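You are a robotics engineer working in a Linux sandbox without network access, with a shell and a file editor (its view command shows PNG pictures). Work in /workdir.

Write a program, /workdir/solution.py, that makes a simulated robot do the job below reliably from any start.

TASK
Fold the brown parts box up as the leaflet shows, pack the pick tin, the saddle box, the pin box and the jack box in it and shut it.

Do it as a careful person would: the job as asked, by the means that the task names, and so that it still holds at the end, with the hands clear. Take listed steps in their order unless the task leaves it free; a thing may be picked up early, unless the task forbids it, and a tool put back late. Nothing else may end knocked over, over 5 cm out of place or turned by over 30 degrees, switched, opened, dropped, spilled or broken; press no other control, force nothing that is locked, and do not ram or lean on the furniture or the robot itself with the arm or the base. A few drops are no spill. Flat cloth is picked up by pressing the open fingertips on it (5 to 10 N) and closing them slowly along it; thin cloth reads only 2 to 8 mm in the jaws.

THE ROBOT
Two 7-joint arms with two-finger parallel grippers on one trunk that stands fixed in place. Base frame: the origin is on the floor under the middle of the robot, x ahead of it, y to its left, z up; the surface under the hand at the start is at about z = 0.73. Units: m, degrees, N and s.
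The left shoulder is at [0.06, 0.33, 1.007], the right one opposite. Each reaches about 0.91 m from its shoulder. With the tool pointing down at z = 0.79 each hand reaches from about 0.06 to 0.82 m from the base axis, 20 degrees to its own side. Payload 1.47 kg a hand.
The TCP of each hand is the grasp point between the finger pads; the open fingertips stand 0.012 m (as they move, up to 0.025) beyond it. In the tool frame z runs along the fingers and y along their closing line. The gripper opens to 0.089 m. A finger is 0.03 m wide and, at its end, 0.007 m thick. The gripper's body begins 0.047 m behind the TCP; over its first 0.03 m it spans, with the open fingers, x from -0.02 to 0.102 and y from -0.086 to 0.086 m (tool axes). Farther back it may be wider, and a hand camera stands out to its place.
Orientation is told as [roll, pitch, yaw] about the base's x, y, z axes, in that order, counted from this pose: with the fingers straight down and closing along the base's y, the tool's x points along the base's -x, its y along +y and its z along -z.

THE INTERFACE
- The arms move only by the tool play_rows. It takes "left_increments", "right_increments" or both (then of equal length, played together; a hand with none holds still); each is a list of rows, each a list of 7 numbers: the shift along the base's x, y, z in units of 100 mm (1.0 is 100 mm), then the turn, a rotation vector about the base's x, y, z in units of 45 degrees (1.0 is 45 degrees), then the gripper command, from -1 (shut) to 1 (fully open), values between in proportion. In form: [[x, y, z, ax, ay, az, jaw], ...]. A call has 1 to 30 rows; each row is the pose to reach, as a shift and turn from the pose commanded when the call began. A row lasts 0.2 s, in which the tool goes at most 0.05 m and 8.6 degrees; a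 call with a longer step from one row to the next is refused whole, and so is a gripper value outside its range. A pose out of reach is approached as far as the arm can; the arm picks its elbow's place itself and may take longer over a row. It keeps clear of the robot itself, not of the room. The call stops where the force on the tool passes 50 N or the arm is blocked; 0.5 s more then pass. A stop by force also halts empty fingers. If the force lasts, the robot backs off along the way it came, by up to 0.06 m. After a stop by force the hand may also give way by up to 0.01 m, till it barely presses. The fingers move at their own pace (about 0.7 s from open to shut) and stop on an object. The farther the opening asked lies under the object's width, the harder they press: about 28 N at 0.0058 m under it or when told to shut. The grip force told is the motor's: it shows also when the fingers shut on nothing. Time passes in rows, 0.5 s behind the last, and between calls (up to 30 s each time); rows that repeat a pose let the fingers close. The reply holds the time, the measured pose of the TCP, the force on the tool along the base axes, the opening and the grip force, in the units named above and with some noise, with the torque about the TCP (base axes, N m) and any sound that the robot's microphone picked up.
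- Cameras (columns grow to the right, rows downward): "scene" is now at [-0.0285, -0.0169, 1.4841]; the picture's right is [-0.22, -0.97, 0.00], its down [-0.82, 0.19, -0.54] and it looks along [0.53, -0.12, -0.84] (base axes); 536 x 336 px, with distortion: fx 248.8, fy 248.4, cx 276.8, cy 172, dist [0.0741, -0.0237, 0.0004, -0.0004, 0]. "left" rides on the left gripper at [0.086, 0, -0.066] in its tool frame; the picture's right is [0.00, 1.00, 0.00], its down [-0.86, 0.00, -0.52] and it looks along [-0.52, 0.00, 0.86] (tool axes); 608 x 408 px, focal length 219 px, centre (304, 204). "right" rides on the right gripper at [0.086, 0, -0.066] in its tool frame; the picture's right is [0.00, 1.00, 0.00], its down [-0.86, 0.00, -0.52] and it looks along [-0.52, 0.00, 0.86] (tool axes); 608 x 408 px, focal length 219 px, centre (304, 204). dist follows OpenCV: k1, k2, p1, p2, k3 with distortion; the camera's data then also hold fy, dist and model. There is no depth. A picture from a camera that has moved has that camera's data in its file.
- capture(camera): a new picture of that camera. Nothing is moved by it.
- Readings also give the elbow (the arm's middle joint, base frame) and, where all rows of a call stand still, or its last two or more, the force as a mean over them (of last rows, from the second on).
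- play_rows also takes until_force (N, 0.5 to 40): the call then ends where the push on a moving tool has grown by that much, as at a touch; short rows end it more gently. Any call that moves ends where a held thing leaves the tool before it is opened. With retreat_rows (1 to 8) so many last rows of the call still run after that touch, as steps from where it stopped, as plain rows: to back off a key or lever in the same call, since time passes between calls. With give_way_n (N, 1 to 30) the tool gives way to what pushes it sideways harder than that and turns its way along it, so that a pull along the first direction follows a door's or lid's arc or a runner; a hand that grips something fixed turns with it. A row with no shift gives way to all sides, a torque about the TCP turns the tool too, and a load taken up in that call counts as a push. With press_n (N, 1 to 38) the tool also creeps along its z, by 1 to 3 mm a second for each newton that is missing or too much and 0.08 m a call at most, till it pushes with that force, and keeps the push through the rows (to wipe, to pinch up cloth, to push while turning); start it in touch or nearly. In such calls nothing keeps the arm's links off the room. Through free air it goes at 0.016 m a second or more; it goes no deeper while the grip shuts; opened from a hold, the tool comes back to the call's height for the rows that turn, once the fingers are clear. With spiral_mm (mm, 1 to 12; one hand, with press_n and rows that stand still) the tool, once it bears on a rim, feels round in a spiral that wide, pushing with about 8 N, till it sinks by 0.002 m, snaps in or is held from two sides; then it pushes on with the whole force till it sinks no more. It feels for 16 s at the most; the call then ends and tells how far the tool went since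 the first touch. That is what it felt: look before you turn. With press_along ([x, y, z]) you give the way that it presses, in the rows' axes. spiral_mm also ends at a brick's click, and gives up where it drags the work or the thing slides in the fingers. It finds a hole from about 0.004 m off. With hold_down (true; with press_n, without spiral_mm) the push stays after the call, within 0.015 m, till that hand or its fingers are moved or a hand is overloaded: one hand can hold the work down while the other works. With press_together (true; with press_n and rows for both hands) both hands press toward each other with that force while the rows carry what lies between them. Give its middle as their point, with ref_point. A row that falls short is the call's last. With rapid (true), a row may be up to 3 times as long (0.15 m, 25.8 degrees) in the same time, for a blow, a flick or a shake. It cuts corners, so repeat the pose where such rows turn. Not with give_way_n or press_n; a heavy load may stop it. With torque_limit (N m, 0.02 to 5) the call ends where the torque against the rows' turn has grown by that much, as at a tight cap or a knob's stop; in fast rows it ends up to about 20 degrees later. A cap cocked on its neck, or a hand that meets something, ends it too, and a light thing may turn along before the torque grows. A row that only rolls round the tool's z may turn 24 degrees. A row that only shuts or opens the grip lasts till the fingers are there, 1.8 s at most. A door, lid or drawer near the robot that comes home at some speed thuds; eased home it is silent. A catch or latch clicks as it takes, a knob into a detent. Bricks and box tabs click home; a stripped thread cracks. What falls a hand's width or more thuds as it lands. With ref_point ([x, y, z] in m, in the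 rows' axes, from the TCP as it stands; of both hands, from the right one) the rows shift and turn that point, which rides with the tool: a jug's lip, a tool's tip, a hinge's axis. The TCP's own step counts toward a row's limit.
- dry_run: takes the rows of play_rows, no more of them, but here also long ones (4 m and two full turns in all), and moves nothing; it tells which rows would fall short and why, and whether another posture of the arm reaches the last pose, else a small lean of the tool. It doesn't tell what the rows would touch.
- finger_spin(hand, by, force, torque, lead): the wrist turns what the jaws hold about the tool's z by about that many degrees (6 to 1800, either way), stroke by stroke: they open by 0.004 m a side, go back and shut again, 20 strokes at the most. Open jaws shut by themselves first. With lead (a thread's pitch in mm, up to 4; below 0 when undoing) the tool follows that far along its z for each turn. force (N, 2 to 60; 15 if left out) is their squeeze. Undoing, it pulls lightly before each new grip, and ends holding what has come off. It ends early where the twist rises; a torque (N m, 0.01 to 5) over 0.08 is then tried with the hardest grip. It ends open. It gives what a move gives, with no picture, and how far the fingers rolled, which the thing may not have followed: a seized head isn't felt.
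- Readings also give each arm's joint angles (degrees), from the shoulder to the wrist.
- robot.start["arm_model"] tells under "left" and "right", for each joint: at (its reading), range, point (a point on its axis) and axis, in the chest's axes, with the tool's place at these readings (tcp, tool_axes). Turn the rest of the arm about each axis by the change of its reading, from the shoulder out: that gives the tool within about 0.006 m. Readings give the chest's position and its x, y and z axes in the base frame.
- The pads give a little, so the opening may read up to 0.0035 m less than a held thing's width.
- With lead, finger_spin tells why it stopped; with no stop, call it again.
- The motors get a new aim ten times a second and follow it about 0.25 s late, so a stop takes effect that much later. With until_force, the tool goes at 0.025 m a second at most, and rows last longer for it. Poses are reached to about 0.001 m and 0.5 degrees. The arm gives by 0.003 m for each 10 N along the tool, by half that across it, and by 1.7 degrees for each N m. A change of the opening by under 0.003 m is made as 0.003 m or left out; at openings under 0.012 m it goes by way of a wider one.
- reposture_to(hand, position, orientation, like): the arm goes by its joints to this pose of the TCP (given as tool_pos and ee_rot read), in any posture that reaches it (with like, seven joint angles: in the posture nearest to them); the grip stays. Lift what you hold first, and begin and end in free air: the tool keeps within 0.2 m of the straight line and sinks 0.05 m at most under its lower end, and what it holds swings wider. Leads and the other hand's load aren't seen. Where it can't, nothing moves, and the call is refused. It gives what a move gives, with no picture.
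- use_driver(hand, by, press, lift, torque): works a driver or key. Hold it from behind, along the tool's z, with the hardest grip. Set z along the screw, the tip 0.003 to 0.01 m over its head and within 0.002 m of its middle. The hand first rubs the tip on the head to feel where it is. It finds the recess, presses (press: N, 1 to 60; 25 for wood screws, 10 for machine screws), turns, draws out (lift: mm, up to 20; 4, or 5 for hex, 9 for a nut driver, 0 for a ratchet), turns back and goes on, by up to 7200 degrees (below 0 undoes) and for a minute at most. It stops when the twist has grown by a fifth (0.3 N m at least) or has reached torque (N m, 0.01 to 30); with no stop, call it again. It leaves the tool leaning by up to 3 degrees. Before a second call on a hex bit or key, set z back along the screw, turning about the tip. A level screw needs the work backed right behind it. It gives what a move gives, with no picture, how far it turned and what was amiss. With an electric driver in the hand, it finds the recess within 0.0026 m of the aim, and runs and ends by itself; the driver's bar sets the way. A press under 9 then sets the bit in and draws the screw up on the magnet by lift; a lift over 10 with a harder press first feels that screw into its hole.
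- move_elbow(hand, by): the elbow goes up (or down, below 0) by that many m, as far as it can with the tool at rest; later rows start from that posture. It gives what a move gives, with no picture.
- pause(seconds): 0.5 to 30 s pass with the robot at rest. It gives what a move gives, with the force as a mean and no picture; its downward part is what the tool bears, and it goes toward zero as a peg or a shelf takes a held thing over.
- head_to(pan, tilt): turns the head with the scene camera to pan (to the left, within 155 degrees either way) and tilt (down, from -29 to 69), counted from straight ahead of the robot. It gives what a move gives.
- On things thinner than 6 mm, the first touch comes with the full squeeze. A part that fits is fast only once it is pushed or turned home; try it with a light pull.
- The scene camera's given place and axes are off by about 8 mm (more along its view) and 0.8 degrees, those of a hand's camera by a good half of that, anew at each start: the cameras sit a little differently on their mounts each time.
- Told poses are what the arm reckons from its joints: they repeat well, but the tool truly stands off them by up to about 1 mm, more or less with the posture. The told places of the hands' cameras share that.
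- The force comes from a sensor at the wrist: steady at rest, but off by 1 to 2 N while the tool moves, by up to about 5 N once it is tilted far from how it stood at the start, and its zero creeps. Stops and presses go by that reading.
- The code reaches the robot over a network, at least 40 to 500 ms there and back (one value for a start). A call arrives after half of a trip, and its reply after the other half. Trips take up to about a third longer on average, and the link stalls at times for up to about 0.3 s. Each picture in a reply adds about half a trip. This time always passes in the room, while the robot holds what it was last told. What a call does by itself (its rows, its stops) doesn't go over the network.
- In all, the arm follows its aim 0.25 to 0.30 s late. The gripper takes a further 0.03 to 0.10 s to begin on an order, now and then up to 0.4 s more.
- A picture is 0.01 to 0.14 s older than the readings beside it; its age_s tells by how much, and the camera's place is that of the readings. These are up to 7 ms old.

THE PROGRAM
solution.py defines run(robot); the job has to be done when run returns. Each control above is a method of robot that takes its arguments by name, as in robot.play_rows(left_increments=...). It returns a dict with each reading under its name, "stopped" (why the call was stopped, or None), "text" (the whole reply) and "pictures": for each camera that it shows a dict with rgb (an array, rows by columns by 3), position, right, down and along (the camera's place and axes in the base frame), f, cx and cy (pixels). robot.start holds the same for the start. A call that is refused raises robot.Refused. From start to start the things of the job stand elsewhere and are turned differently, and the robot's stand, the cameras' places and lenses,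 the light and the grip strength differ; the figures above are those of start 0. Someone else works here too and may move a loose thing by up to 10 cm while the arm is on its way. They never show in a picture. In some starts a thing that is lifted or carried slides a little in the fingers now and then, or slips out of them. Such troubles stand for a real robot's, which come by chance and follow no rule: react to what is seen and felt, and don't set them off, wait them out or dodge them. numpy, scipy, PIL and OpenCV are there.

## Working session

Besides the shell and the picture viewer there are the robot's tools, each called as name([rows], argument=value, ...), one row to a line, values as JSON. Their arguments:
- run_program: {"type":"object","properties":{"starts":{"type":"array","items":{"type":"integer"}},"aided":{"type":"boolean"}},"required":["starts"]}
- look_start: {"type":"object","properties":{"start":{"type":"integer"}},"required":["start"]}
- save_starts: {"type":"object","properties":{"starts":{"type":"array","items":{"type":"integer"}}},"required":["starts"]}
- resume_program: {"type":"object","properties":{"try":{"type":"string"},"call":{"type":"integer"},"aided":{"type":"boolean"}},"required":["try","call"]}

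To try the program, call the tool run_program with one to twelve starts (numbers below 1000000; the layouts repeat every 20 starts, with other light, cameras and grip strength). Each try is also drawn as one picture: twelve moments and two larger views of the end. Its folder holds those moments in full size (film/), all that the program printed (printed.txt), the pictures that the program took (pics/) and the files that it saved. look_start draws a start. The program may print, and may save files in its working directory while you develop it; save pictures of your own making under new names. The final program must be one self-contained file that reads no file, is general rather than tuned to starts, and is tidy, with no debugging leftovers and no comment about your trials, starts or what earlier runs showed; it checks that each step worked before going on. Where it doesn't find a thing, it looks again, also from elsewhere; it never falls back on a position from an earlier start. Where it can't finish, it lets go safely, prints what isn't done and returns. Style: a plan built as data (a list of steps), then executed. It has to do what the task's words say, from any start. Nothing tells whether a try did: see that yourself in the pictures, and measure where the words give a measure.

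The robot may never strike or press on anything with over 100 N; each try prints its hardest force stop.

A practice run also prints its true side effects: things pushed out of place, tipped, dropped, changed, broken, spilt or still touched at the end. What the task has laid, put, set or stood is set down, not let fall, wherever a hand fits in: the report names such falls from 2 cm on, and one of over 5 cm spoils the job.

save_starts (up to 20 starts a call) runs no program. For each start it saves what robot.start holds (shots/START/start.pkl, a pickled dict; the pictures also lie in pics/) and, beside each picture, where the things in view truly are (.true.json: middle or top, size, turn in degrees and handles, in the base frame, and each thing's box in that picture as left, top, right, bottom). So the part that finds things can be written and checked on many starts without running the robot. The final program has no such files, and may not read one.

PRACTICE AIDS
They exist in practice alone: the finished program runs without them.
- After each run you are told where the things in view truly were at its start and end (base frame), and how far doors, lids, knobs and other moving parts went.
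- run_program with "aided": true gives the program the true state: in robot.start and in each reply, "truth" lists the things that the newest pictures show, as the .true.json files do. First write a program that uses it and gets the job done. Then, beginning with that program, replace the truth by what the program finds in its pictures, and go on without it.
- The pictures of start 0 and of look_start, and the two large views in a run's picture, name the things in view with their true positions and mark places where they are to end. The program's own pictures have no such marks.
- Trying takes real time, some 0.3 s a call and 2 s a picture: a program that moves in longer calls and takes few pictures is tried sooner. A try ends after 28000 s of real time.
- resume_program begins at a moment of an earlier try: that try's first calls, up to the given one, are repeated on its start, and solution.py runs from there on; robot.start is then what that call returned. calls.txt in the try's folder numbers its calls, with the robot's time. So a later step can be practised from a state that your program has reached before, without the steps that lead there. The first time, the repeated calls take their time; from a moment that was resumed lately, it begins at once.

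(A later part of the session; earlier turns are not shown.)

View /workdir/v/s0_scene.png

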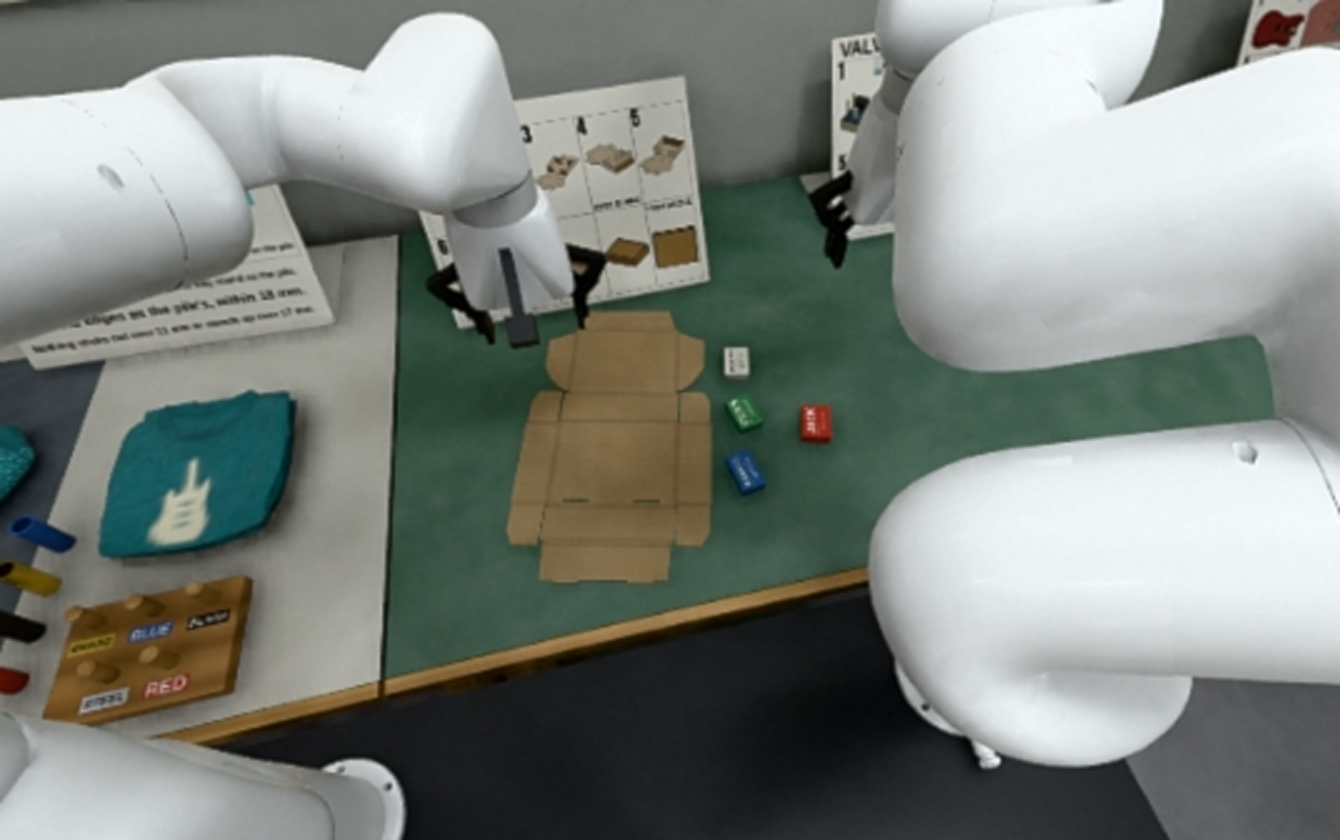

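View /workdir/v/s0_left.png

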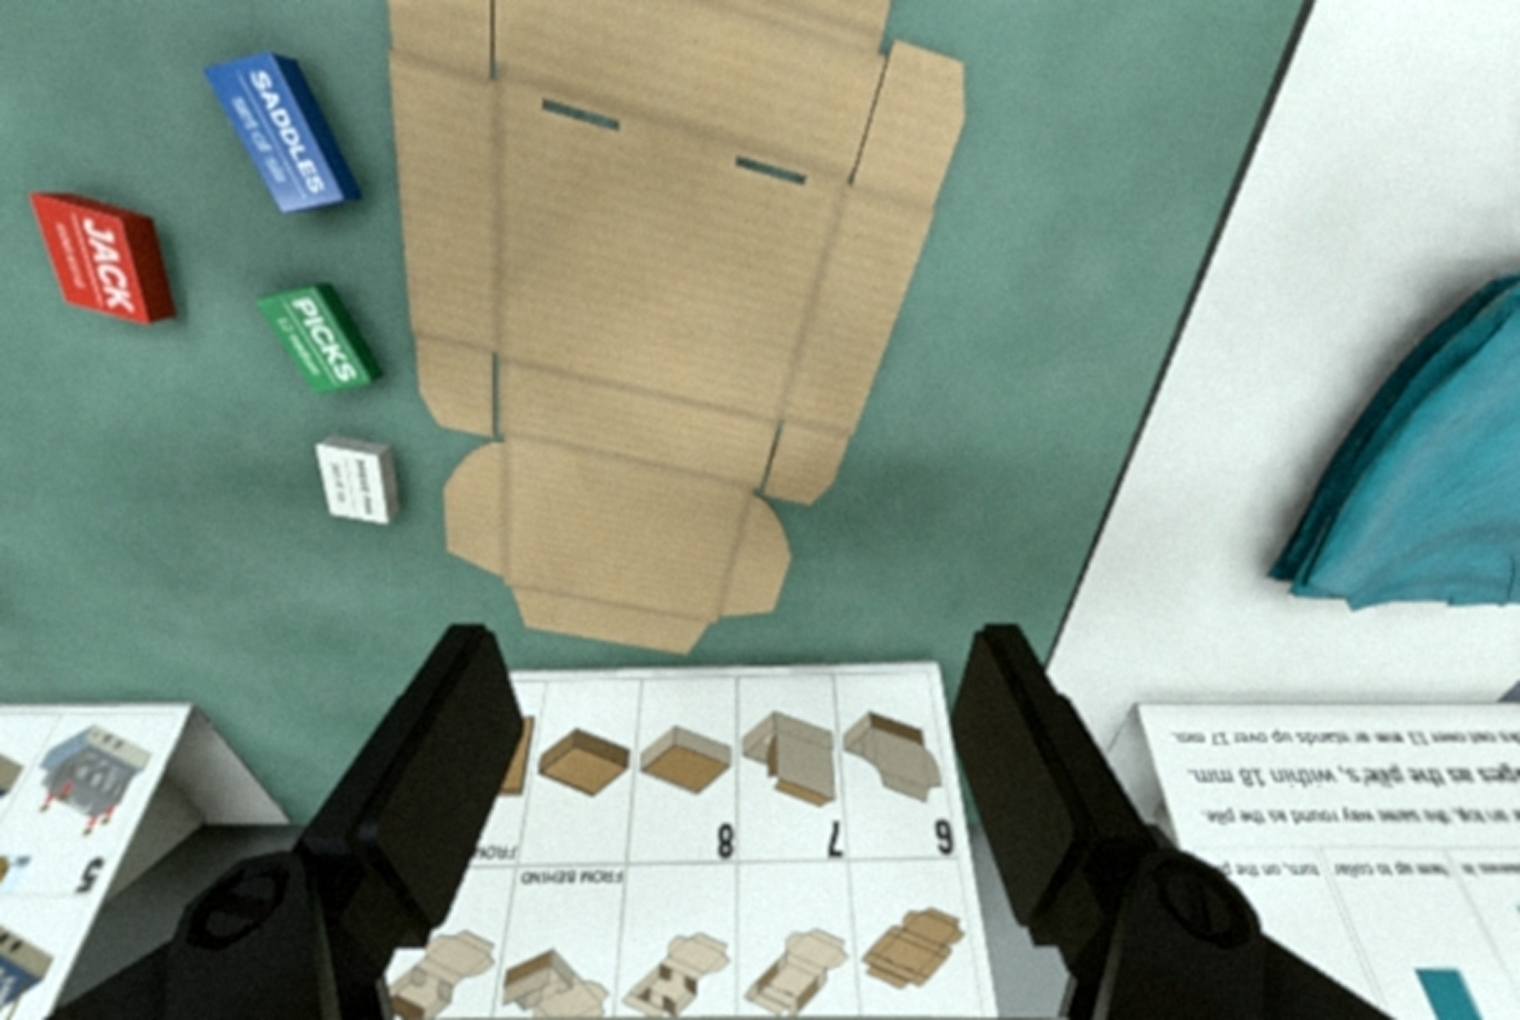

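View /workdir/v/all_a.png

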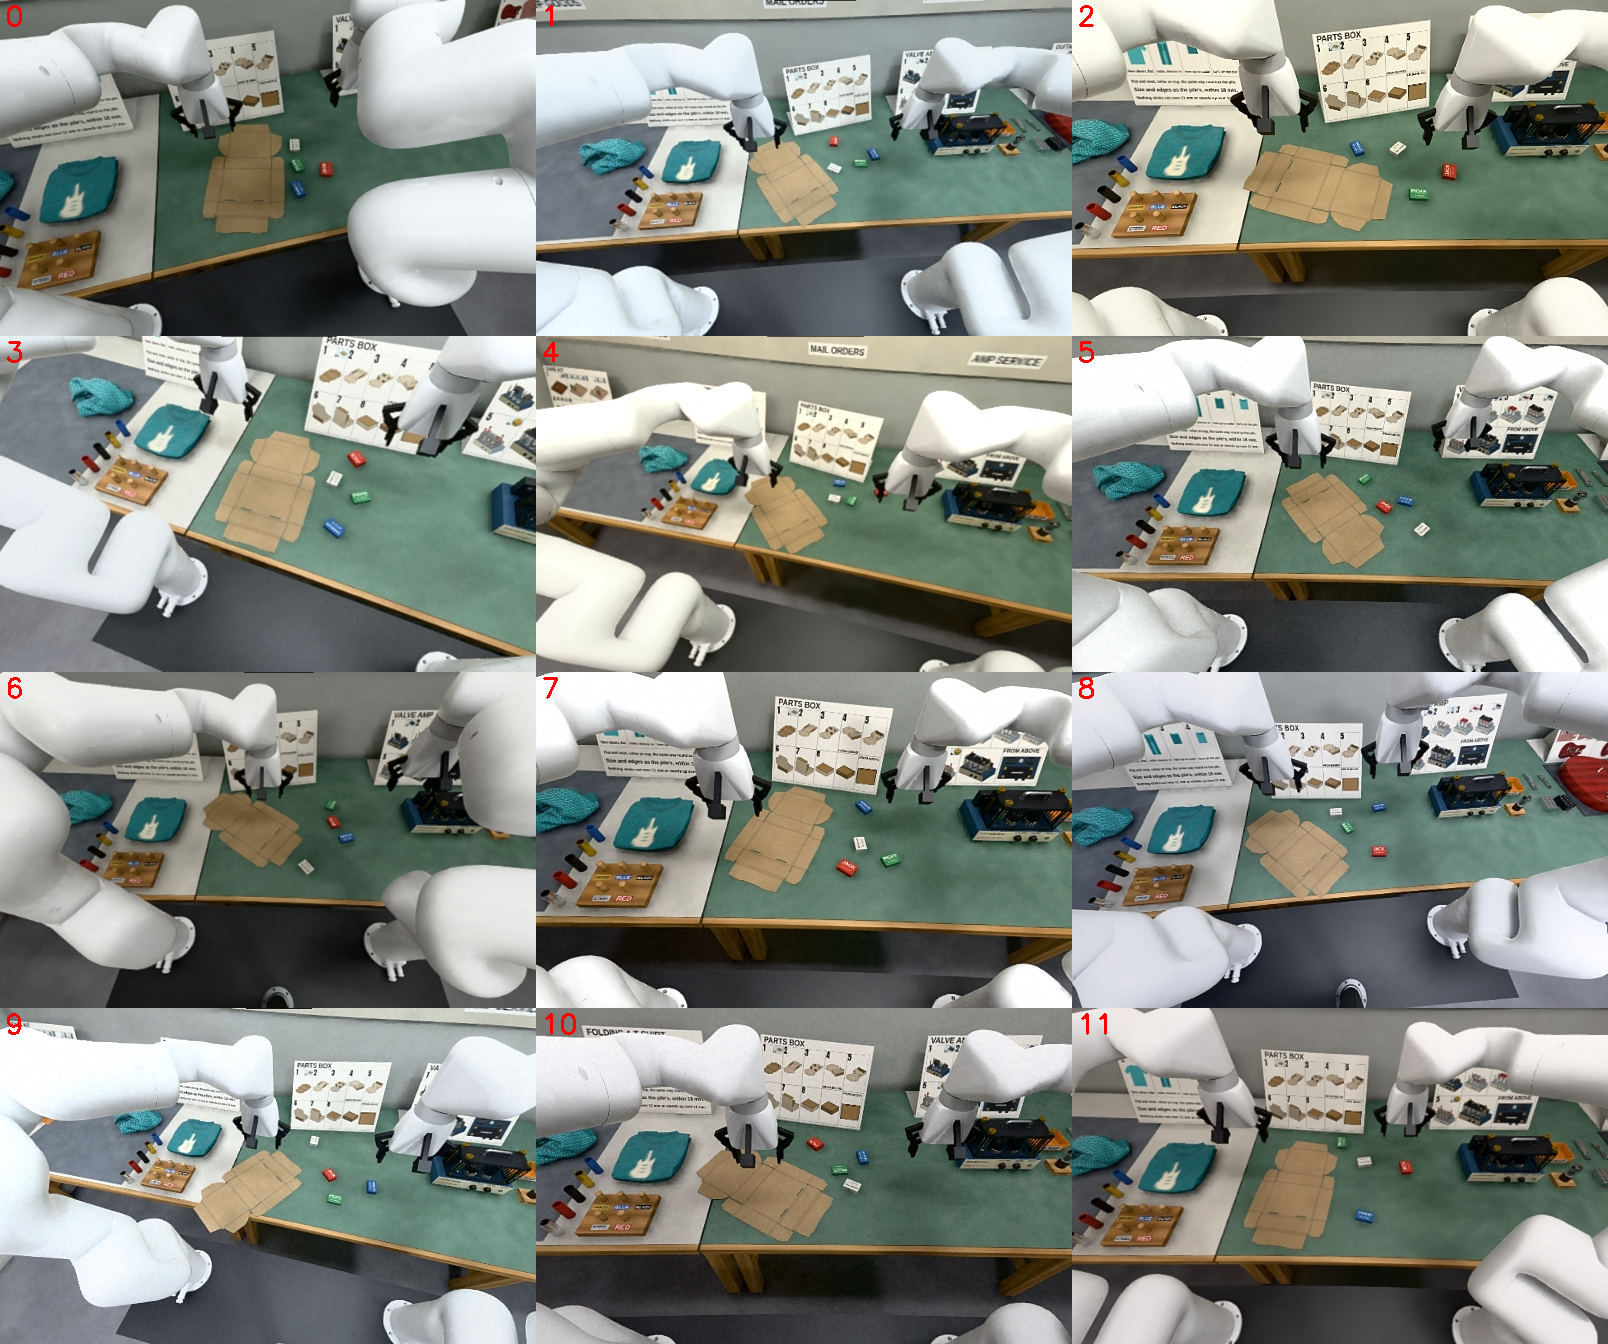

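View /workdir/v/all_b.png

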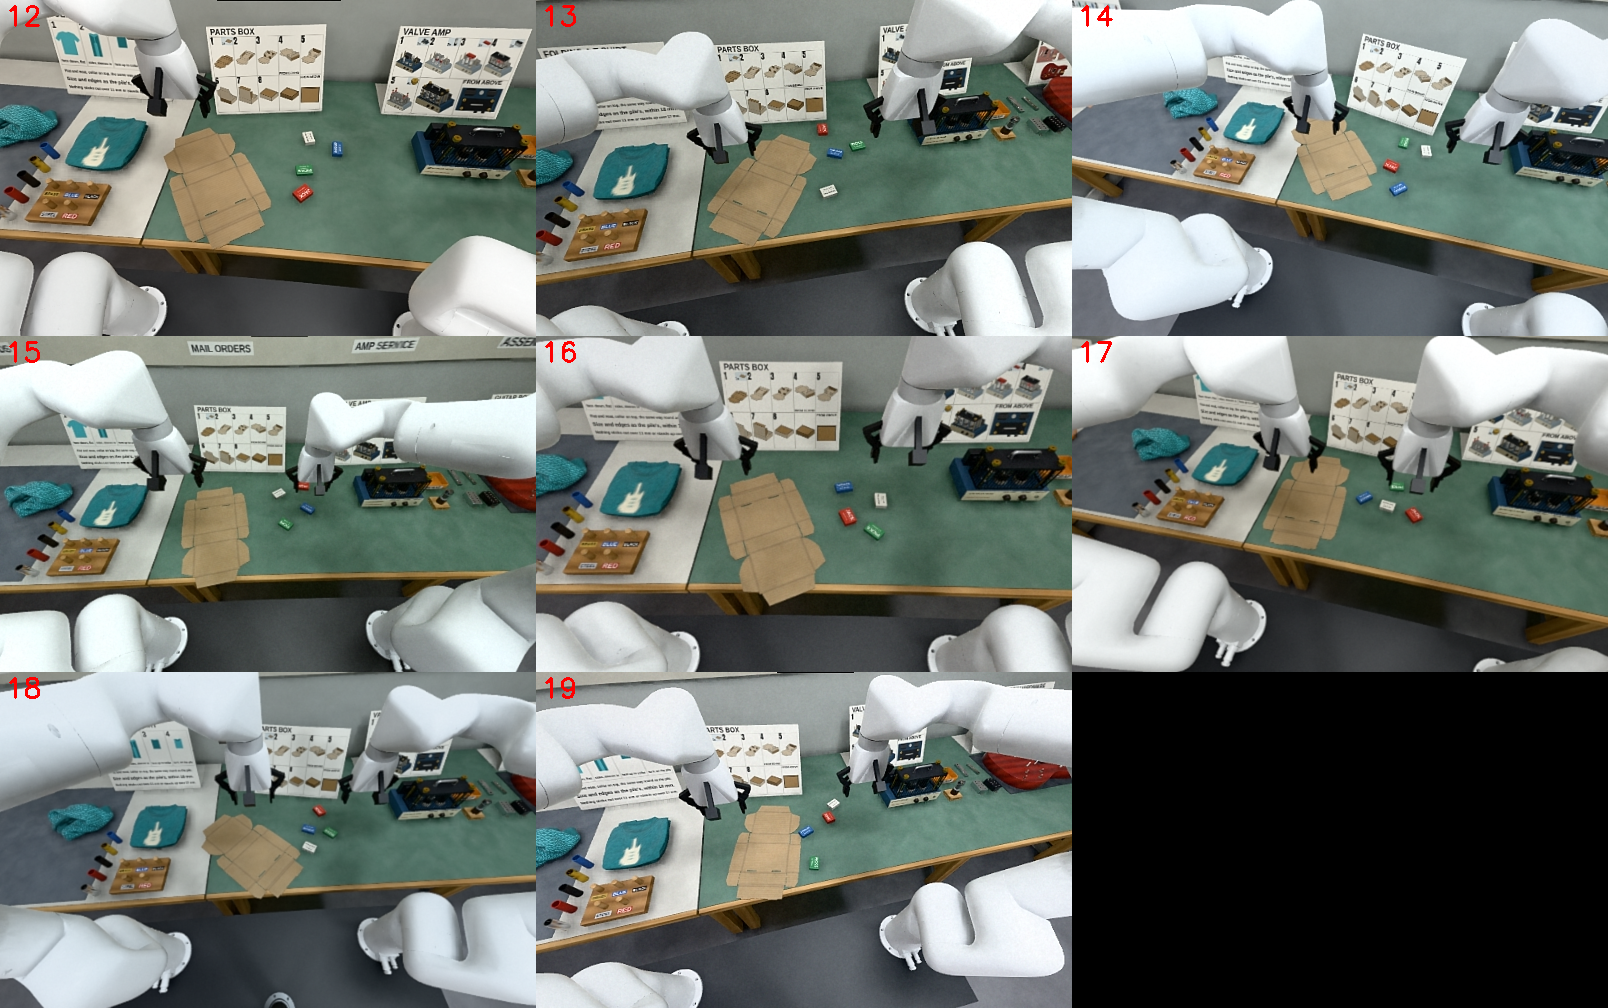

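```bash
cd /workdir; python3 - <<'E'
import json,glob,numpy as np
from collections import defaultdict
acc=defaultdict(list)
for s in range(20):
    seen={}
    for c in ('scene','left','right'):
        for t in json.load(open(f'/workdir/shots/{s}/pics/000_{c}.true.json'))['things']:
            seen[t['name']]=t
    b=seen['brown parts box']; a=np.radians(b['yaw']); R=np.array([[np.cos(a),-np.sin(a),0],[np.sin(a),np.cos(a),0],[0,0,1]])
    c=np.array(b['centre']); c[2]=0.73
    for n,t in seen.items():
        if n.startswith('brown parts box '):
            for k in ('centre','pivot','top'):
                if k in t: acc[n[16:],k].append(R.T@(np.array(t[k])-c)*1000)
            if 'axis' in t: acc[n[16:],'axis'].append(R.T@np.array(t['axis']))
            if 'handles' in t: acc[n[16:],'h'].append(R.T@(np.array(t['handles'][0])-c)*1000)
            if 'shut_open' in t: acc[n[16:],'so'].append(t['shut_open']+[t['now']])
for k in sorted(acc): print(k,len(acc[k]),np.round(np.mean(acc[k],0),1))
E
cat > solution.py <<'E'
import numpy as np, cv2
from scipy.spatial.transform import Rotation as Rot
def run(robot):
    s=robot.start
    print(s.get('truth'))
    def save(n,c):
        r=robot.capture(camera=c); cv2.imwrite(n+'.png',r['pictures'][c]['rgb'][...,::-1]); return r
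    for i,(p,o) in enumerate([([0.66,0.03,0.93],[0,-40,0]),([0.70,0.08,0.95],[0,-40,0]),([0.70,-0.08,0.95],[0,-40,0]),([0.69,0.08,0.84],[0,-40,0]),([0.69,-0.05,0.84],[0,-40,0])]):
        try:
            r=robot.reposture_to(hand='left',position=p,orientation=o)
            print(r['text'])
            r=save(f'leaf{i}','left')
            print(r.keys())
        except robot.Refused as e: print('ref',e)
E
```

```text
('back wall', 'axis') 19 [1. 0. 0.]
('back wall', 'centre') 19 [-0.1 93.7  1.8]
('back wall', 'pivot') 19 [-0.1 69.1  1.8]
('back wall', 'so') 19 [90.   0.  -0.1]
('front wall', 'axis') 18 [-1. -0.  0.]
('front wall', 'centre') 18 [ -0.  -93.8   1.8]
('front wall', 'pivot') 18 [ -0.  -69.2   1.8]
('front wall', 'so') 18 [90.  0.  0.]
('inner wall', 'axis') 11 [-1. -0.  0.]
('inner wall', 'centre') 11 [-1.000e-01 -1.489e+02  1.800e+00]
('inner wall', 'h') 11 [ 1.000e-01 -1.652e+02  1.800e+00]
('inner wall', 'pivot') 11 [ 1.00e-01 -1.25e+02  1.80e+00]
('inner wall', 'so') 11 [90.  0.  0.]
('inside', 'top') 20 [0.1 1.8 3. ]
('left back ear', 'axis') 14 [1. 0. 0.]
('left back ear', 'centre') 14 [-111.1   93.2    1.8]
('left back ear', 'h') 14 [-101.3  114.2    1.8]
('left back ear', 'pivot') 14 [-111.9   65.6    1.8]
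('left back ear', 'so') 14 [90.  0.  0.]
('left front ear', 'axis') 14 [-1. -0.  0.]
('left front ear', 'centre') 14 [-111.1  -95.1    1.7]
('left front ear', 'h') 14 [-101.  -117.6    1.7]
('left front ear', 'pivot') 14 [-111.8  -65.6    1.7]
('left front ear', 'so') 14 [90.  0.  0.]
('left lid wing', 'axis') 6 [-0.  1.  0.]
('left lid wing', 'centre') 6 [-100.5  185.     1. ]
('left lid wing', 'h') 6 [-115.3  196.6    1. ]
('left lid wing', 'pivot') 6 [-82.  182.3   1. ]
('left lid wing', 'so') 6 [90.  0.  0.]
('left side', 'axis') 16 [-0.  1.  0.]
('left side', 'centre') 16 [-111.2    0.     1.8]
('left side', 'pivot') 16 [-86.5   0.    1.8]
('left side', 'so') 16 [90.  0.  0.]
('lid', 'axis') 8 [ 1. -0.  0.]
('lid', 'centre') 8 [  0.3 182.2   1. ]
('lid', 'pivot') 8 [1.00e-01 1.18e+02 1.00e+00]
('lid', 'so') 8 [90.   0.   0.1]
('lid flap', 'axis') 2 [1. 0. 0.]
('lid flap', 'centre') 2 [  0.3 266.4   1. ]
('lid flap', 'h') 2 [ -0.4 279.1   1. ]
('lid flap', 'pivot') 2 [-1.00e-01  2.46e+02  1.00e+00]
('lid flap', 'so') 2 [90.  0.  0.]
('right back ear', 'axis') 13 [1. 0. 0.]
('right back ear', 'centre') 13 [110.8  93.    1.8]
('right back ear', 'h') 13 [106.7 114.3   1.8]
('right back ear', 'pivot') 13 [111.5  65.7   1.8]
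('right back ear', 'so') 13 [90.  0.  0.]
('right front ear', 'axis') 13 [-1.  0.  0.]
('right front ear', 'centre') 13 [110.8 -95.    1.8]
('right front ear', 'h') 13 [ 106.5 -117.7    1.8]
('right front ear', 'pivot') 13 [111.6 -65.7   1.8]
('right front ear', 'so') 13 [90.  0.  0.]
('right lid wing', 'axis') 7 [-0. -1.  0.]
('right lid wing', 'centre') 7 [100.8 185.    1. ]
('right lid wing', 'h') 7 [115.4 196.3   1. ]
('right lid wing', 'pivot') 7 [ 82.3 182.1   1. ]
('right lid wing', 'so') 7 [90.  0.  0.]
('right side', 'axis') 16 [-0. -1.  0.]
('right side', 'centre') 16 [111.   -0.2   1.8]
('right side', 'pivot') 16 [86.4 -0.1  1.8]
('right side', 'so') 16 [90.  0.  0.]
('wall top', 'axis') 17 [-1. -0.  0.]
('wall top', 'centre') 17 [   0.  -121.7    1.8]
('wall top', 'pivot') 17 [ 1.000e-01 -1.181e+02  1.800e+00]
('wall top', 'so') 17 [90.  0.  0.]
```

run_program(starts=[0], aided=true)

```text
start 0: the program ran to its end; ended at 8 s after 10 calls; force stops 0; side effects: none; picture: runs/002_start0/film.png
truly, at the start (base frame, m): brown parts box middle [0.424, 0.0, 0.731], turned -104.0 degrees; pick tin middle [0.458, -0.197, 0.738], turned 12.0 degrees; brown parts box inside top [0.425, -0.001, 0.733], turned -104.0 degrees; saddle box middle [0.362, -0.173, 0.738], turned 10.0 degrees; pin box middle [0.55, -0.21, 0.738], turned -13.0 degrees; jack box middle [0.416, -0.293, 0.739], turned -17.0 degrees; brown parts box left side middle [0.45, 0.108, 0.731], turned to 0.0 degrees (shut 90.0, open 0.0); brown parts box left back ear middle [0.541, 0.085, 0.731], turned to 0.0 degrees (shut 90.0, open 0.0); brown parts box back wall middle [0.515, -0.022, 0.731], turned to -0.0 degrees (shut 90.0, open 0.0); brown parts box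 left front ear middle [0.358, 0.13, 0.731], turned to -0.0 degrees (shut 90.0, open 0.0); brown parts box front wall middle [0.332, 0.022, 0.731], turned to -0.0 degrees (shut 90.0, open 0.0); brown parts box wall top middle [0.305, 0.029, 0.731], turned to -0.0 degrees (shut 90.0, open 0.0); thumb nut middle [0.508, -0.572, 0.896], turned -90.0 degrees; brown parts box left lid wing middle [0.627, 0.053, 0.731], turned to 0.0 degrees (shut 90.0, open 0.0); brown parts box lid middle [0.601, -0.044, 0.731], turned to -0.0 degrees (shut 90.0, open 0.0); brown parts box right side middle [0.397, -0.108, 0.731], turned to 0.0 degrees (shut 90.0, open 0.0)
truly, at the end (base frame, m): brown parts box middle [0.424, 0.0, 0.731], turned -104.0 degrees; pick tin middle [0.458, -0.197, 0.738], turned 12.0 degrees; brown parts box inside top [0.425, -0.001, 0.733], turned -104.0 degrees; saddle box middle [0.362, -0.173, 0.738], turned 10.0 degrees; pin box middle [0.55, -0.21, 0.738], turned -13.0 degrees; jack box middle [0.416, -0.293, 0.739], turned -17.0 degrees; brown parts box lid flap middle [0.682, -0.064, 0.731], turned to 0.0 degrees (shut 90.0, open 0.0); brown parts box lid middle [0.601, -0.044, 0.731], turned to -0.0 degrees (shut 90.0, open 0.0); leaflet middle [0.83, 0.0, 0.863], turned -88.0 degrees; brown parts box left lid wing middle [0.627, 0.053, 0.731], turned to 0.0 degrees (shut 90.0, open 0.0); brown parts box right lid wing middle [0.58, -0.142, 0.731], turned to 0.0 degrees (shut 90.0, open 0.0); brown parts box back wall middle [0.515, -0.022, 0.731], turned to -0.0 degrees (shut 90.0, open 0.0); brown parts box left back ear middle [0.541, 0.085, 0.731], turned to 0.0 degrees (shut 90.0, open 0.0); brown parts box right back ear middle [0.488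, -0.13, 0.731], turned to 0.0 degrees (shut 90.0, open 0.0); thumb nut middle [0.508, -0.572, 0.896], turned -90.0 degrees; brown parts box left side middle [0.45, 0.108, 0.731], turned to 0.0 degrees (shut 90.0, open 0.0)
truly, parts that move: brown parts box left side turns from 90 (shut) to 0 (open) degrees: 0 at the start, 0 to 0 on the way, 0 at the end; brown parts box left back ear turns from 90 (shut) to 0 (open) degrees: 0 at the start, 0 to 0 on the way, 0 at the end; brown parts box back wall turns from 90 (shut) to 0 (open) degrees: -0 at the start, -0 to -0 on the way, -0 at the end; brown parts box left front ear turns from 90 (shut) to 0 (open) degrees: -0 at the start, -0 to -0 on the way, -0 at the end; brown parts box front wall turns from 90 (shut) to 0 (open) degrees: -0 at the start, -0 to -0 on the way, -0 at the end; brown parts box wall top turns from 90 (shut) to 0 (open) degrees: -0 at the start, -0 to -0 on the way, -0 at the end; brown parts box left lid wing turns from 90 (shut) to 0 (open) degrees: 0 at the start, 0 to 0 on the way, 0 at the end; brown parts box lid turns from 90 (shut) to 0 (open) degrees: -0 at the start, -0 to -0 on the way, -0 at the end
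 0.0, 1.0]]
head pan, tilt: [-13.0, 57.2]
dict_keys(['stopped', 'text', 'taken', 'truth', 'pictures'])
time_s: 4.3
left_tool_pos: [0.7011, -0.0794, 0.9504]
left_ee_rot: [0.1, -39.8, 0.0]
left_ft_force: [-1.8, 0.2, 1.6]
left_wrist_torque: [0.0, -0.08, -0.04]
left_opening: 0.0888
left_finger_force: 0.1
left_joint angles: [47.7, 40.7, -15.6, 77.1, -25.1, 33.6, -123.9]
left_elbow: [0.225, 0.1698, 1.196]
right_tool_pos: [0.4297, -0.3168, 1.0507]
right_ee_rot: [-0.1, 0.0, 0.1]
right_ft_force: [0.2, -0.3, 0.0]
right_wrist_torque: [0.03, 0.02, 0.01]
right_opening: 0.0888
right_finger_force: 0.0
right_joint angles: [-64.1, -37.9, 49.3, 122.6, 27.8, 84.9, 155.6]
right_elbow: [0.0292, -0.175, 1.2589]
chest position: [-0.0001, -0.0002, 1.0072]
chest axes: [[1.0, -0.0002, 0.0], [0.0002, 1.0, 0.0], [0.0, 0.0, 1.0]]
head pan, tilt: [-13.0, 57.2]
dict_keys(['stopped', 'text', 'taken', 'truth', 'pictures'])
time_s: 6.5
left_tool_pos: [0.6906, 0.0799, 0.8409]
left_ee_rot: [0.0, -40.2, -0.1]
left_ft_force: [-1.6, -0.1, 1.6]
left_wrist_torque: [0.03, -0.03, 0.01]
left_opening: 0.0888
left_finger_force: 0.1
left_joint angles: [35.6, 34.7, -17.7, 105.3, -53.1, 6.8, -104.7]
left_elbow: [0.238, 0.2218, 1.2201]
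right_tool_pos: [0.4299, -0.3164, 1.0507]
right_ee_rot: [0.0, 0.0, 0.1]
right_ft_force: [0.2, 0.1, 0.4]
right_wrist_torque: [-0.02, 0.03, 0.01]
right_opening: 0.0888
right_finger_force: 0.0
right_joint angles: [-64.1, -37.8, 49.3, 122.6, 27.8, 84.9, 155.7]
right_elbow: [0.0292, -0.175, 1.2589]
chest position: [-0.0001, -0.0001, 1.0072]
chest axes: [[1.0, 0.0, 0.0], [0.0, 1.0, 0.0], [0.0, 0.0, 1.0]]
head pan, tilt: [-13.0, 57.2]
dict_keys(['stopped', 'text', 'taken', 'truth', 'pictures'])
time_s: 7.9
left_tool_pos: [0.6908, -0.0506, 0.8407]
left_ee_rot: [0.3, -40.0, -0.2]
left_ft_force: [-1.9, 0.2, 1.7]
left_wrist_torque: [0.0, -0.07, -0.01]
left_opening: 0.0888
left_finger_force: 0.0
left_joint angles: [44.1, 44.6, -13.9, 87.4, -40.6, 20.5, -108.2]
left_elbow: [0.243, 0.171, 1.18]
right_tool_pos: [0.4298, -0.3168, 1.0506]
right_ee_rot: [-0.1, 0.0, 0.0]
right_ft_force: [-0.1, 0.2, 0.1]
right_wrist_torque: [-0.04, -0.01, 0.0]
right_opening: 0.0888
right_finger_force: 0.0
right_joint angles: [-64.1, -37.9, 49.2, 122.7, 27.8, 84.9, 155.6]
right_elbow: [0.0292, -0.175, 1.2589]
chest position: [-0.0001, -0.0001, 1.0072]
chest axes: [[1.0, -0.0001, 0.0], [0.0001, 1.0, 0.0], [0.0, 0.0, 1.0]]
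head pan, tilt: [-13.0, 57.2]
dict_keys(['stopped', 'text', 'taken', 'truth', 'pictures'])
```

```bash
cd /workdir; ls runs/002_start0 runs/002_start0/*/; cat runs/002_start0/calls.txt; python3 -c "
import cv2,numpy as np
ims=[cv2.imread(f'runs/002_start0/leaf{i}.png')[::-1,::-1] for i in range(1,5)]
cv2.imwrite('v/leaf.png',cv2.resize(np.vstack([np.hstack(ims[:2]),np.hstack(ims[2:])]),None,fx=1.5,fy=1.5,interpolation=cv2.INTER_CUBIC))"
```

```text
runs/002_start0:
calls.txt
film
film.png
leaf0.png
leaf1.png
leaf2.png
leaf3.png
leaf4.png
pics
printed.txt
solution.py

runs/002_start0/film/:
00_0s.png
01_0s.png
02_0s.png
03_7s.png
04_7s.png
05_7s.png
06_7s.png
07_7s.png
08_7s.png
09_8s.png
10_8s.png
11_8s.png

runs/002_start0/pics/:
000_left.json
000_left.png
000_right.json
000_right.png
000_scene.json
000_scene.png
002_left.json
002_left.png
004_left.json
004_left.png
006_left.json
006_left.png
009_left.json
009_left.png
011_left.json
011_left.png
1 1.7 s reposture_to
2 1.8 s capture
3 2.9 s reposture_to
4 2.9 s capture
5 4.3 s reposture_to
6 4.3 s capture
7 6.5 s reposture_to
8 6.6 s capture
9 7.9 s reposture_to
10 8.0 s capture
```

View /workdir/v/leaf.png

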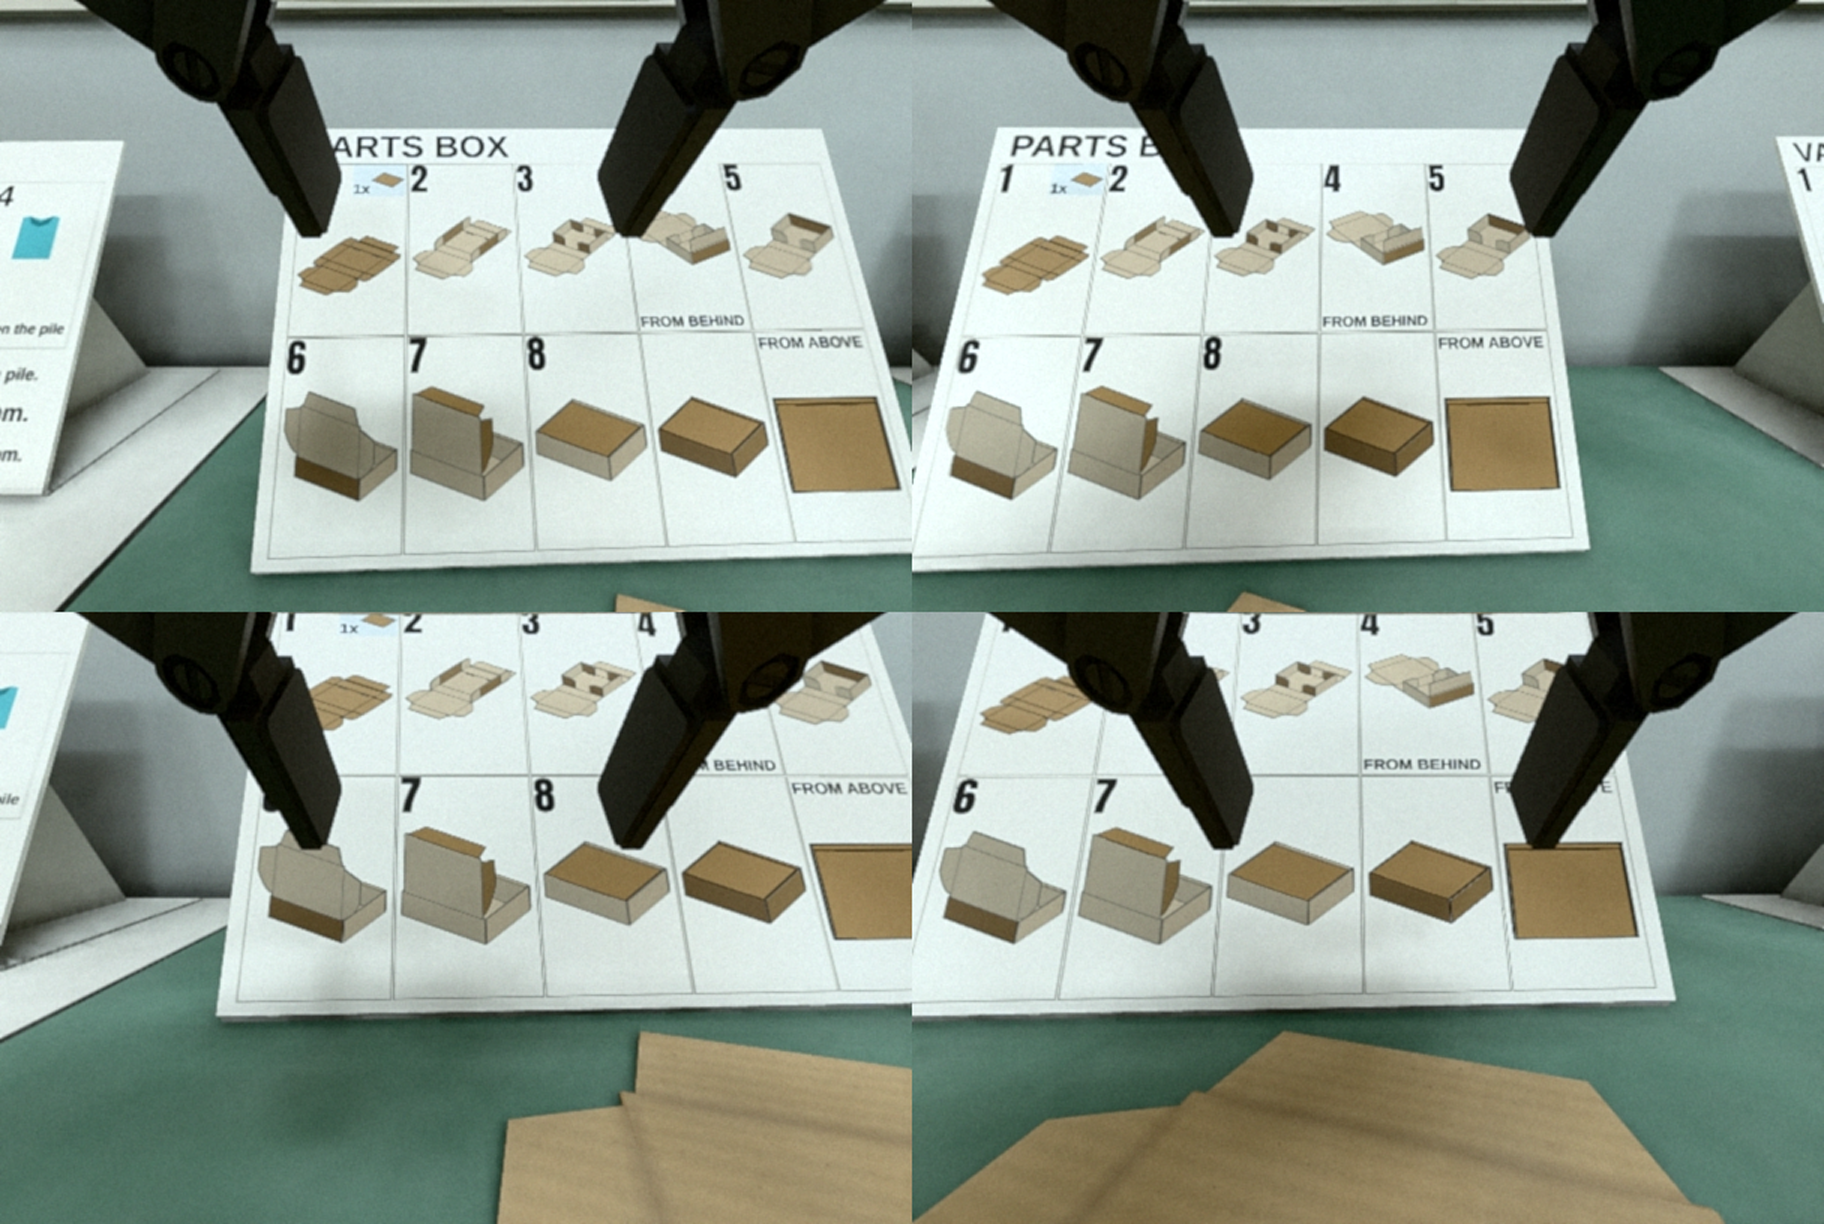

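```bash
cd /workdir
cat > lib0.py <<'E'
import numpy as np, cv2, pickle, json
from scipy.spatial.transform import Rotation as Rot
R0=np.diag([-1.,1,-1])
def rpy2R(o): return Rot.from_euler('xyz',o,degrees=True).as_matrix()@R0
def R2rpy(R): return Rot.from_matrix(R@R0.T).as_euler('xyz',degrees=True)
def rz(a): return Rot.from_euler('z',a,degrees=True).as_matrix()
def rx(a): return Rot.from_euler('x',a,degrees=True).as_matrix()
def ry(a): return Rot.from_euler('y',a,degrees=True).as_matrix()
E
cat > solution.py <<'E'
import numpy as np, cv2, pickle
from scipy.spatial.transform import Rotation as Rot
R0=np.diag([-1.,1,-1])
def R2rpy(R): return [float(v) for v in Rot.from_matrix(R@R0.T).as_euler('xyz',degrees=True)]
def run(robot):
    out={}
    def save(n,c):
        r=robot.capture(camera=c); out[n]=r['pictures'][c]; cv2.imwrite(n+'.png',r['pictures'][c]['rgb'][...,::-1]); return r
    def go(h,p,o):
        try: return robot.reposture_to(hand=h,position=[float(v) for v in p],orientation=o)
        except robot.Refused as e: print('ref',h,p,o,e)
    a=np.radians(-104); B=np.array([[np.cos(a),-np.sin(a),0],[np.sin(a),np.cos(a),0],[0,0,1]]); c=np.array([.424,0,.73])
    # camera looking straight down: pitch +31
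    R=Rot.from_euler('y',31,degrees=True).as_matrix()@R0
    for i,(bx,by,h) in enumerate([(0,30,.26),(-60,-110,.13),(60,-110,.13),(-60,60,.13),(60,60,.13),(-60,200,.13),(60,200,.13)]):
        cam=c+B@np.array([bx/1e3,by/1e3,0])+[-0.03,0,h+.03]
        p=cam-R@np.array([.086,0,-.066])
        go('left',p,R2rpy(R)); save(f'b{i}','left')
    # fingers
    r=go('right',[.45,-.16,.95],[0,0,90]); print(r['text'])
    Rl=Rot.from_euler('x',-59,degrees=True).as_matrix()@Rot.from_euler('z',-90,degrees=True).as_matrix()@R0
    cam=np.array([.45,0.03,.96])
    r=go('left',cam-Rl@np.array([.086,0,-.066]),R2rpy(Rl)); print(r['text'])
    for j in (1,0.5,0,-0.5,-1):
        r=robot.play_rows(right_increments=[[0,0,0,0,0,0,j]]*2); print(j,r['right_opening'],r['right_tool_pos'],r['right_ee_rot'],list(r['pictures']))
        save(f'f{j}','left'); out[f'f{j}_r']={k:r[k] for k in ('right_opening','right_tool_pos','right_ee_rot')}
    r=go('right',[.45,-.16,.95],[0,0,0]);save('fs','left'); out['fs_r']={k:r[k] for k in ('right_opening','right_tool_pos','right_ee_rot')}
    pickle.dump(out,open('out.pkl','wb'))
E
```

```text
(no output)
```

run_program(starts=[0])

```text
start 0: the program ran to its end; ended at 24 s after 28 calls; force stops 0; side effects: none; picture: runs/003_start0/film.png
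truly, at the start (base frame, m): brown parts box middle [0.424, 0.0, 0.731], turned -104.0 degrees; pick tin middle [0.458, -0.197, 0.738], turned 12.0 degrees; brown parts box inside top [0.425, -0.001, 0.733], turned -104.0 degrees; saddle box middle [0.362, -0.173, 0.738], turned 10.0 degrees; pin box middle [0.55, -0.21, 0.738], turned -13.0 degrees; jack box middle [0.416, -0.293, 0.739], turned -17.0 degrees; brown parts box left side middle [0.45, 0.108, 0.731], turned to 0.0 degrees (shut 90.0, open 0.0); brown parts box left back ear middle [0.541, 0.085, 0.731], turned to 0.0 degrees (shut 90.0, open 0.0); brown parts box back wall middle [0.515, -0.022, 0.731], turned to -0.0 degrees (shut 90.0, open 0.0); brown parts box left front ear middle [0.358, 0.13, 0.731], turned to -0.0 degrees (shut 90.0, open 0.0); brown parts box front wall middle [0.332, 0.022, 0.731], turned to -0.0 degrees (shut 90.0, open 0.0); brown parts box wall top middle [0.305, 0.029, 0.731], turned to -0.0 degrees (shut 90.0, open 0.0); thumb nut middle [0.508, -0.572, 0.896], turned -90.0 degrees; brown parts box left lid wing middle [0.627, 0.053, 0.731], turned to 0.0 degrees (shut 90.0, open 0.0); brown parts box lid middle [0.601, -0.044, 0.731], turned to -0.0 degrees (shut 90.0, open 0.0); brown parts box right side middle [0.397, -0.108, 0.731], turned to 0.0 degrees (shut 90.0, open 0.0)
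truly, at the end (base frame, m): brown parts box middle [0.424, 0.0, 0.731], turned -104.0 degrees; pick tin middle [0.458, -0.197, 0.738], turned 12.0 degrees; brown parts box inside top [0.425, -0.001, 0.733], turned -104.0 degrees; saddle box middle [0.362, -0.173, 0.738], turned 10.0 degrees; pin box middle [0.55, -0.21, 0.738], turned -13.0 degrees; jack box middle [0.416, -0.293, 0.739], turned -17.0 degrees; brown parts box right back ear middle [0.488, -0.13, 0.731], turned to 0.0 degrees (shut 90.0, open 0.0); brown parts box right side middle [0.397, -0.108, 0.731], turned to 0.0 degrees (shut 90.0, open 0.0); brown parts box right lid wing middle [0.58, -0.142, 0.731], turned to 0.0 degrees (shut 90.0, open 0.0); brown parts box back wall middle [0.515, -0.022, 0.731], turned to -0.0 degrees (shut 90.0, open 0.0); brown parts box right front ear middle [0.305, -0.085, 0.731], turned to -0.0 degrees (shut 90.0, open 0.0); brown parts box lid middle [0.601, -0.044, 0.731], turned to -0.0 degrees (shut 90.0, open 0.0); brown parts box front wall middle [0.332, 0.022, 0.731], turned to -0.0 degrees (shut 90.0, open 0.0); brown parts box wall top middle [0.305, 0.029, 0.731], turned to -0.0 degrees (shut 90.0, open 0.0); brown parts box left side middle [0.45, 0.108, 0.731], turned to 0.0 degrees (shut 90.0, open 0.0); brown parts box left back ear middle [0.541, 0.085, 0.731], turned to 0.0 degrees (shut 90.0, open 0.0)
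truly, parts that move: brown parts box left side turns from 90 (shut) to 0 (open) degrees: 0 at the start, 0 to 0 on the way, 0 at the end; brown parts box left back ear turns from 90 (shut) to 0 (open) degrees: 0 at the start, 0 to 0 on the way, 0 at the end; brown parts box back wall turns from 90 (shut) to 0 (open) degrees: -0 at the start, -0 to -0 on the way, -0 at the end; brown parts box left front ear turns from 90 (shut) to 0 (open) degrees: -0 at the start, -0 to -0 on the way, -0 at the end; brown parts box front wall turns from 90 (shut) to 0 (open) degrees: -0 at the start, -0 to -0 on the way, -0 at the end; brown parts box wall top turns from 90 (shut) to 0 (open) degrees: -0 at the start, -0 to -0 on the way, -0 at the end; brown parts box left lid wing turns from 90 (shut) to 0 (open) degrees: 0 at the start, 0 to 0 on the way, 0 at the end; brown parts box lid turns from 90 (shut) to 0 (open) degrees: -0 at the start, -0 to -0 on the way, -0 at the end
ref left [0.64229833 0.00983336 0.78913368] [0.0, 31.000000000000007, 0.0] it found no way there; nothing moved
ref left [ 0.61326771 -0.10660212  0.78913368] [0.0, 31.000000000000007, 0.0] it found no way there; nothing moved
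time_s: 11.6
left_tool_pos: [0.4771, -0.0733, 0.789]
left_ee_rot: [0.1, 30.9, -0.1]
left_ft_force: [0.3, -0.3, -0.8]
left_wrist_torque: [0.02, 0.1, -0.03]
left_opening: 0.0888
left_finger_force: 0.0
left_joint angles: [13.1, 63.7, 43.8, 63.2, -17.3, 87.1, -130.7]
left_elbow: [0.3241, 0.2312, 1.103]
right_tool_pos: [0.4496, -0.1598, 0.9501]
right_ee_rot: [-0.1, 0.2, 90.2]
right_ft_force: [0.4, 0.5, 0.7]
right_wrist_torque: [-0.09, 0.06, 0.0]
right_opening: 0.0888
right_finger_force: 0.1
right_joint angles: [-18.1, -9.7, 40.1, 127.8, 6.9, 59.8, 107.9]
right_elbow: [0.061, -0.2948, 1.3031]
chest position: [-0.0001, -0.0001, 1.0072]
chest axes: [[1.0, 0.0001, 0.0], [-0.0001, 1.0, 0.0], [0.0, 0.0, 1.0]]
head pan, tilt: [-13.0, 57.2]
time_s: 15.0
left_tool_pos: [0.45, -0.0717, 0.9994]
left_ee_rot: [-0.4, -59.0, -89.7]
left_ft_force: [0.4, 0.7, 1.2]
left_wrist_torque: [0.11, 0.0, -0.02]
left_opening: 0.0888
left_finger_force: 0.0
left_joint angles: [-13.9, 33.4, 45.4, 99.8, -129.8, -41.3, -103.7]
left_elbow: [0.255, 0.34, 1.231]
right_tool_pos: [0.4496, -0.1599, 0.95]
right_ee_rot: [-0.1, 0.2, 90.0]
right_ft_force: [0.2, -0.1, 0.1]
right_wrist_torque: [0.0, 0.03, 0.01]
right_opening: 0.0888
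right_finger_force: 0.1
right_joint angles: [-18.2, -9.7, 40.1, 127.8, 7.0, 59.7, 108.0]
right_elbow: [0.061, -0.2948, 1.3031]
chest position: [-0.0001, -0.0001, 1.0072]
chest axes: [[1.0, 0.0, 0.0], [0.0, 1.0, 0.0], [0.0, 0.0, 1.0]]
head pan, tilt: [-13.0, 57.2]
1 0.0888 [0.4496, -0.1598, 0.95] [-0.1, 0.2, 90.0] []
0.5 0.0668 [0.4496, -0.1598, 0.9501] [-0.1, 0.2, 90.0] []
0 0.0449 [0.4496, -0.1598, 0.9501] [-0.1, 0.2, 90.0] []
-0.5 0.022 [0.4496, -0.1598, 0.9501] [-0.1, 0.2, 90.0] []
-1 0.0 [0.4496, -0.1598, 0.95] [-0.1, 0.2, 90.0] []
```

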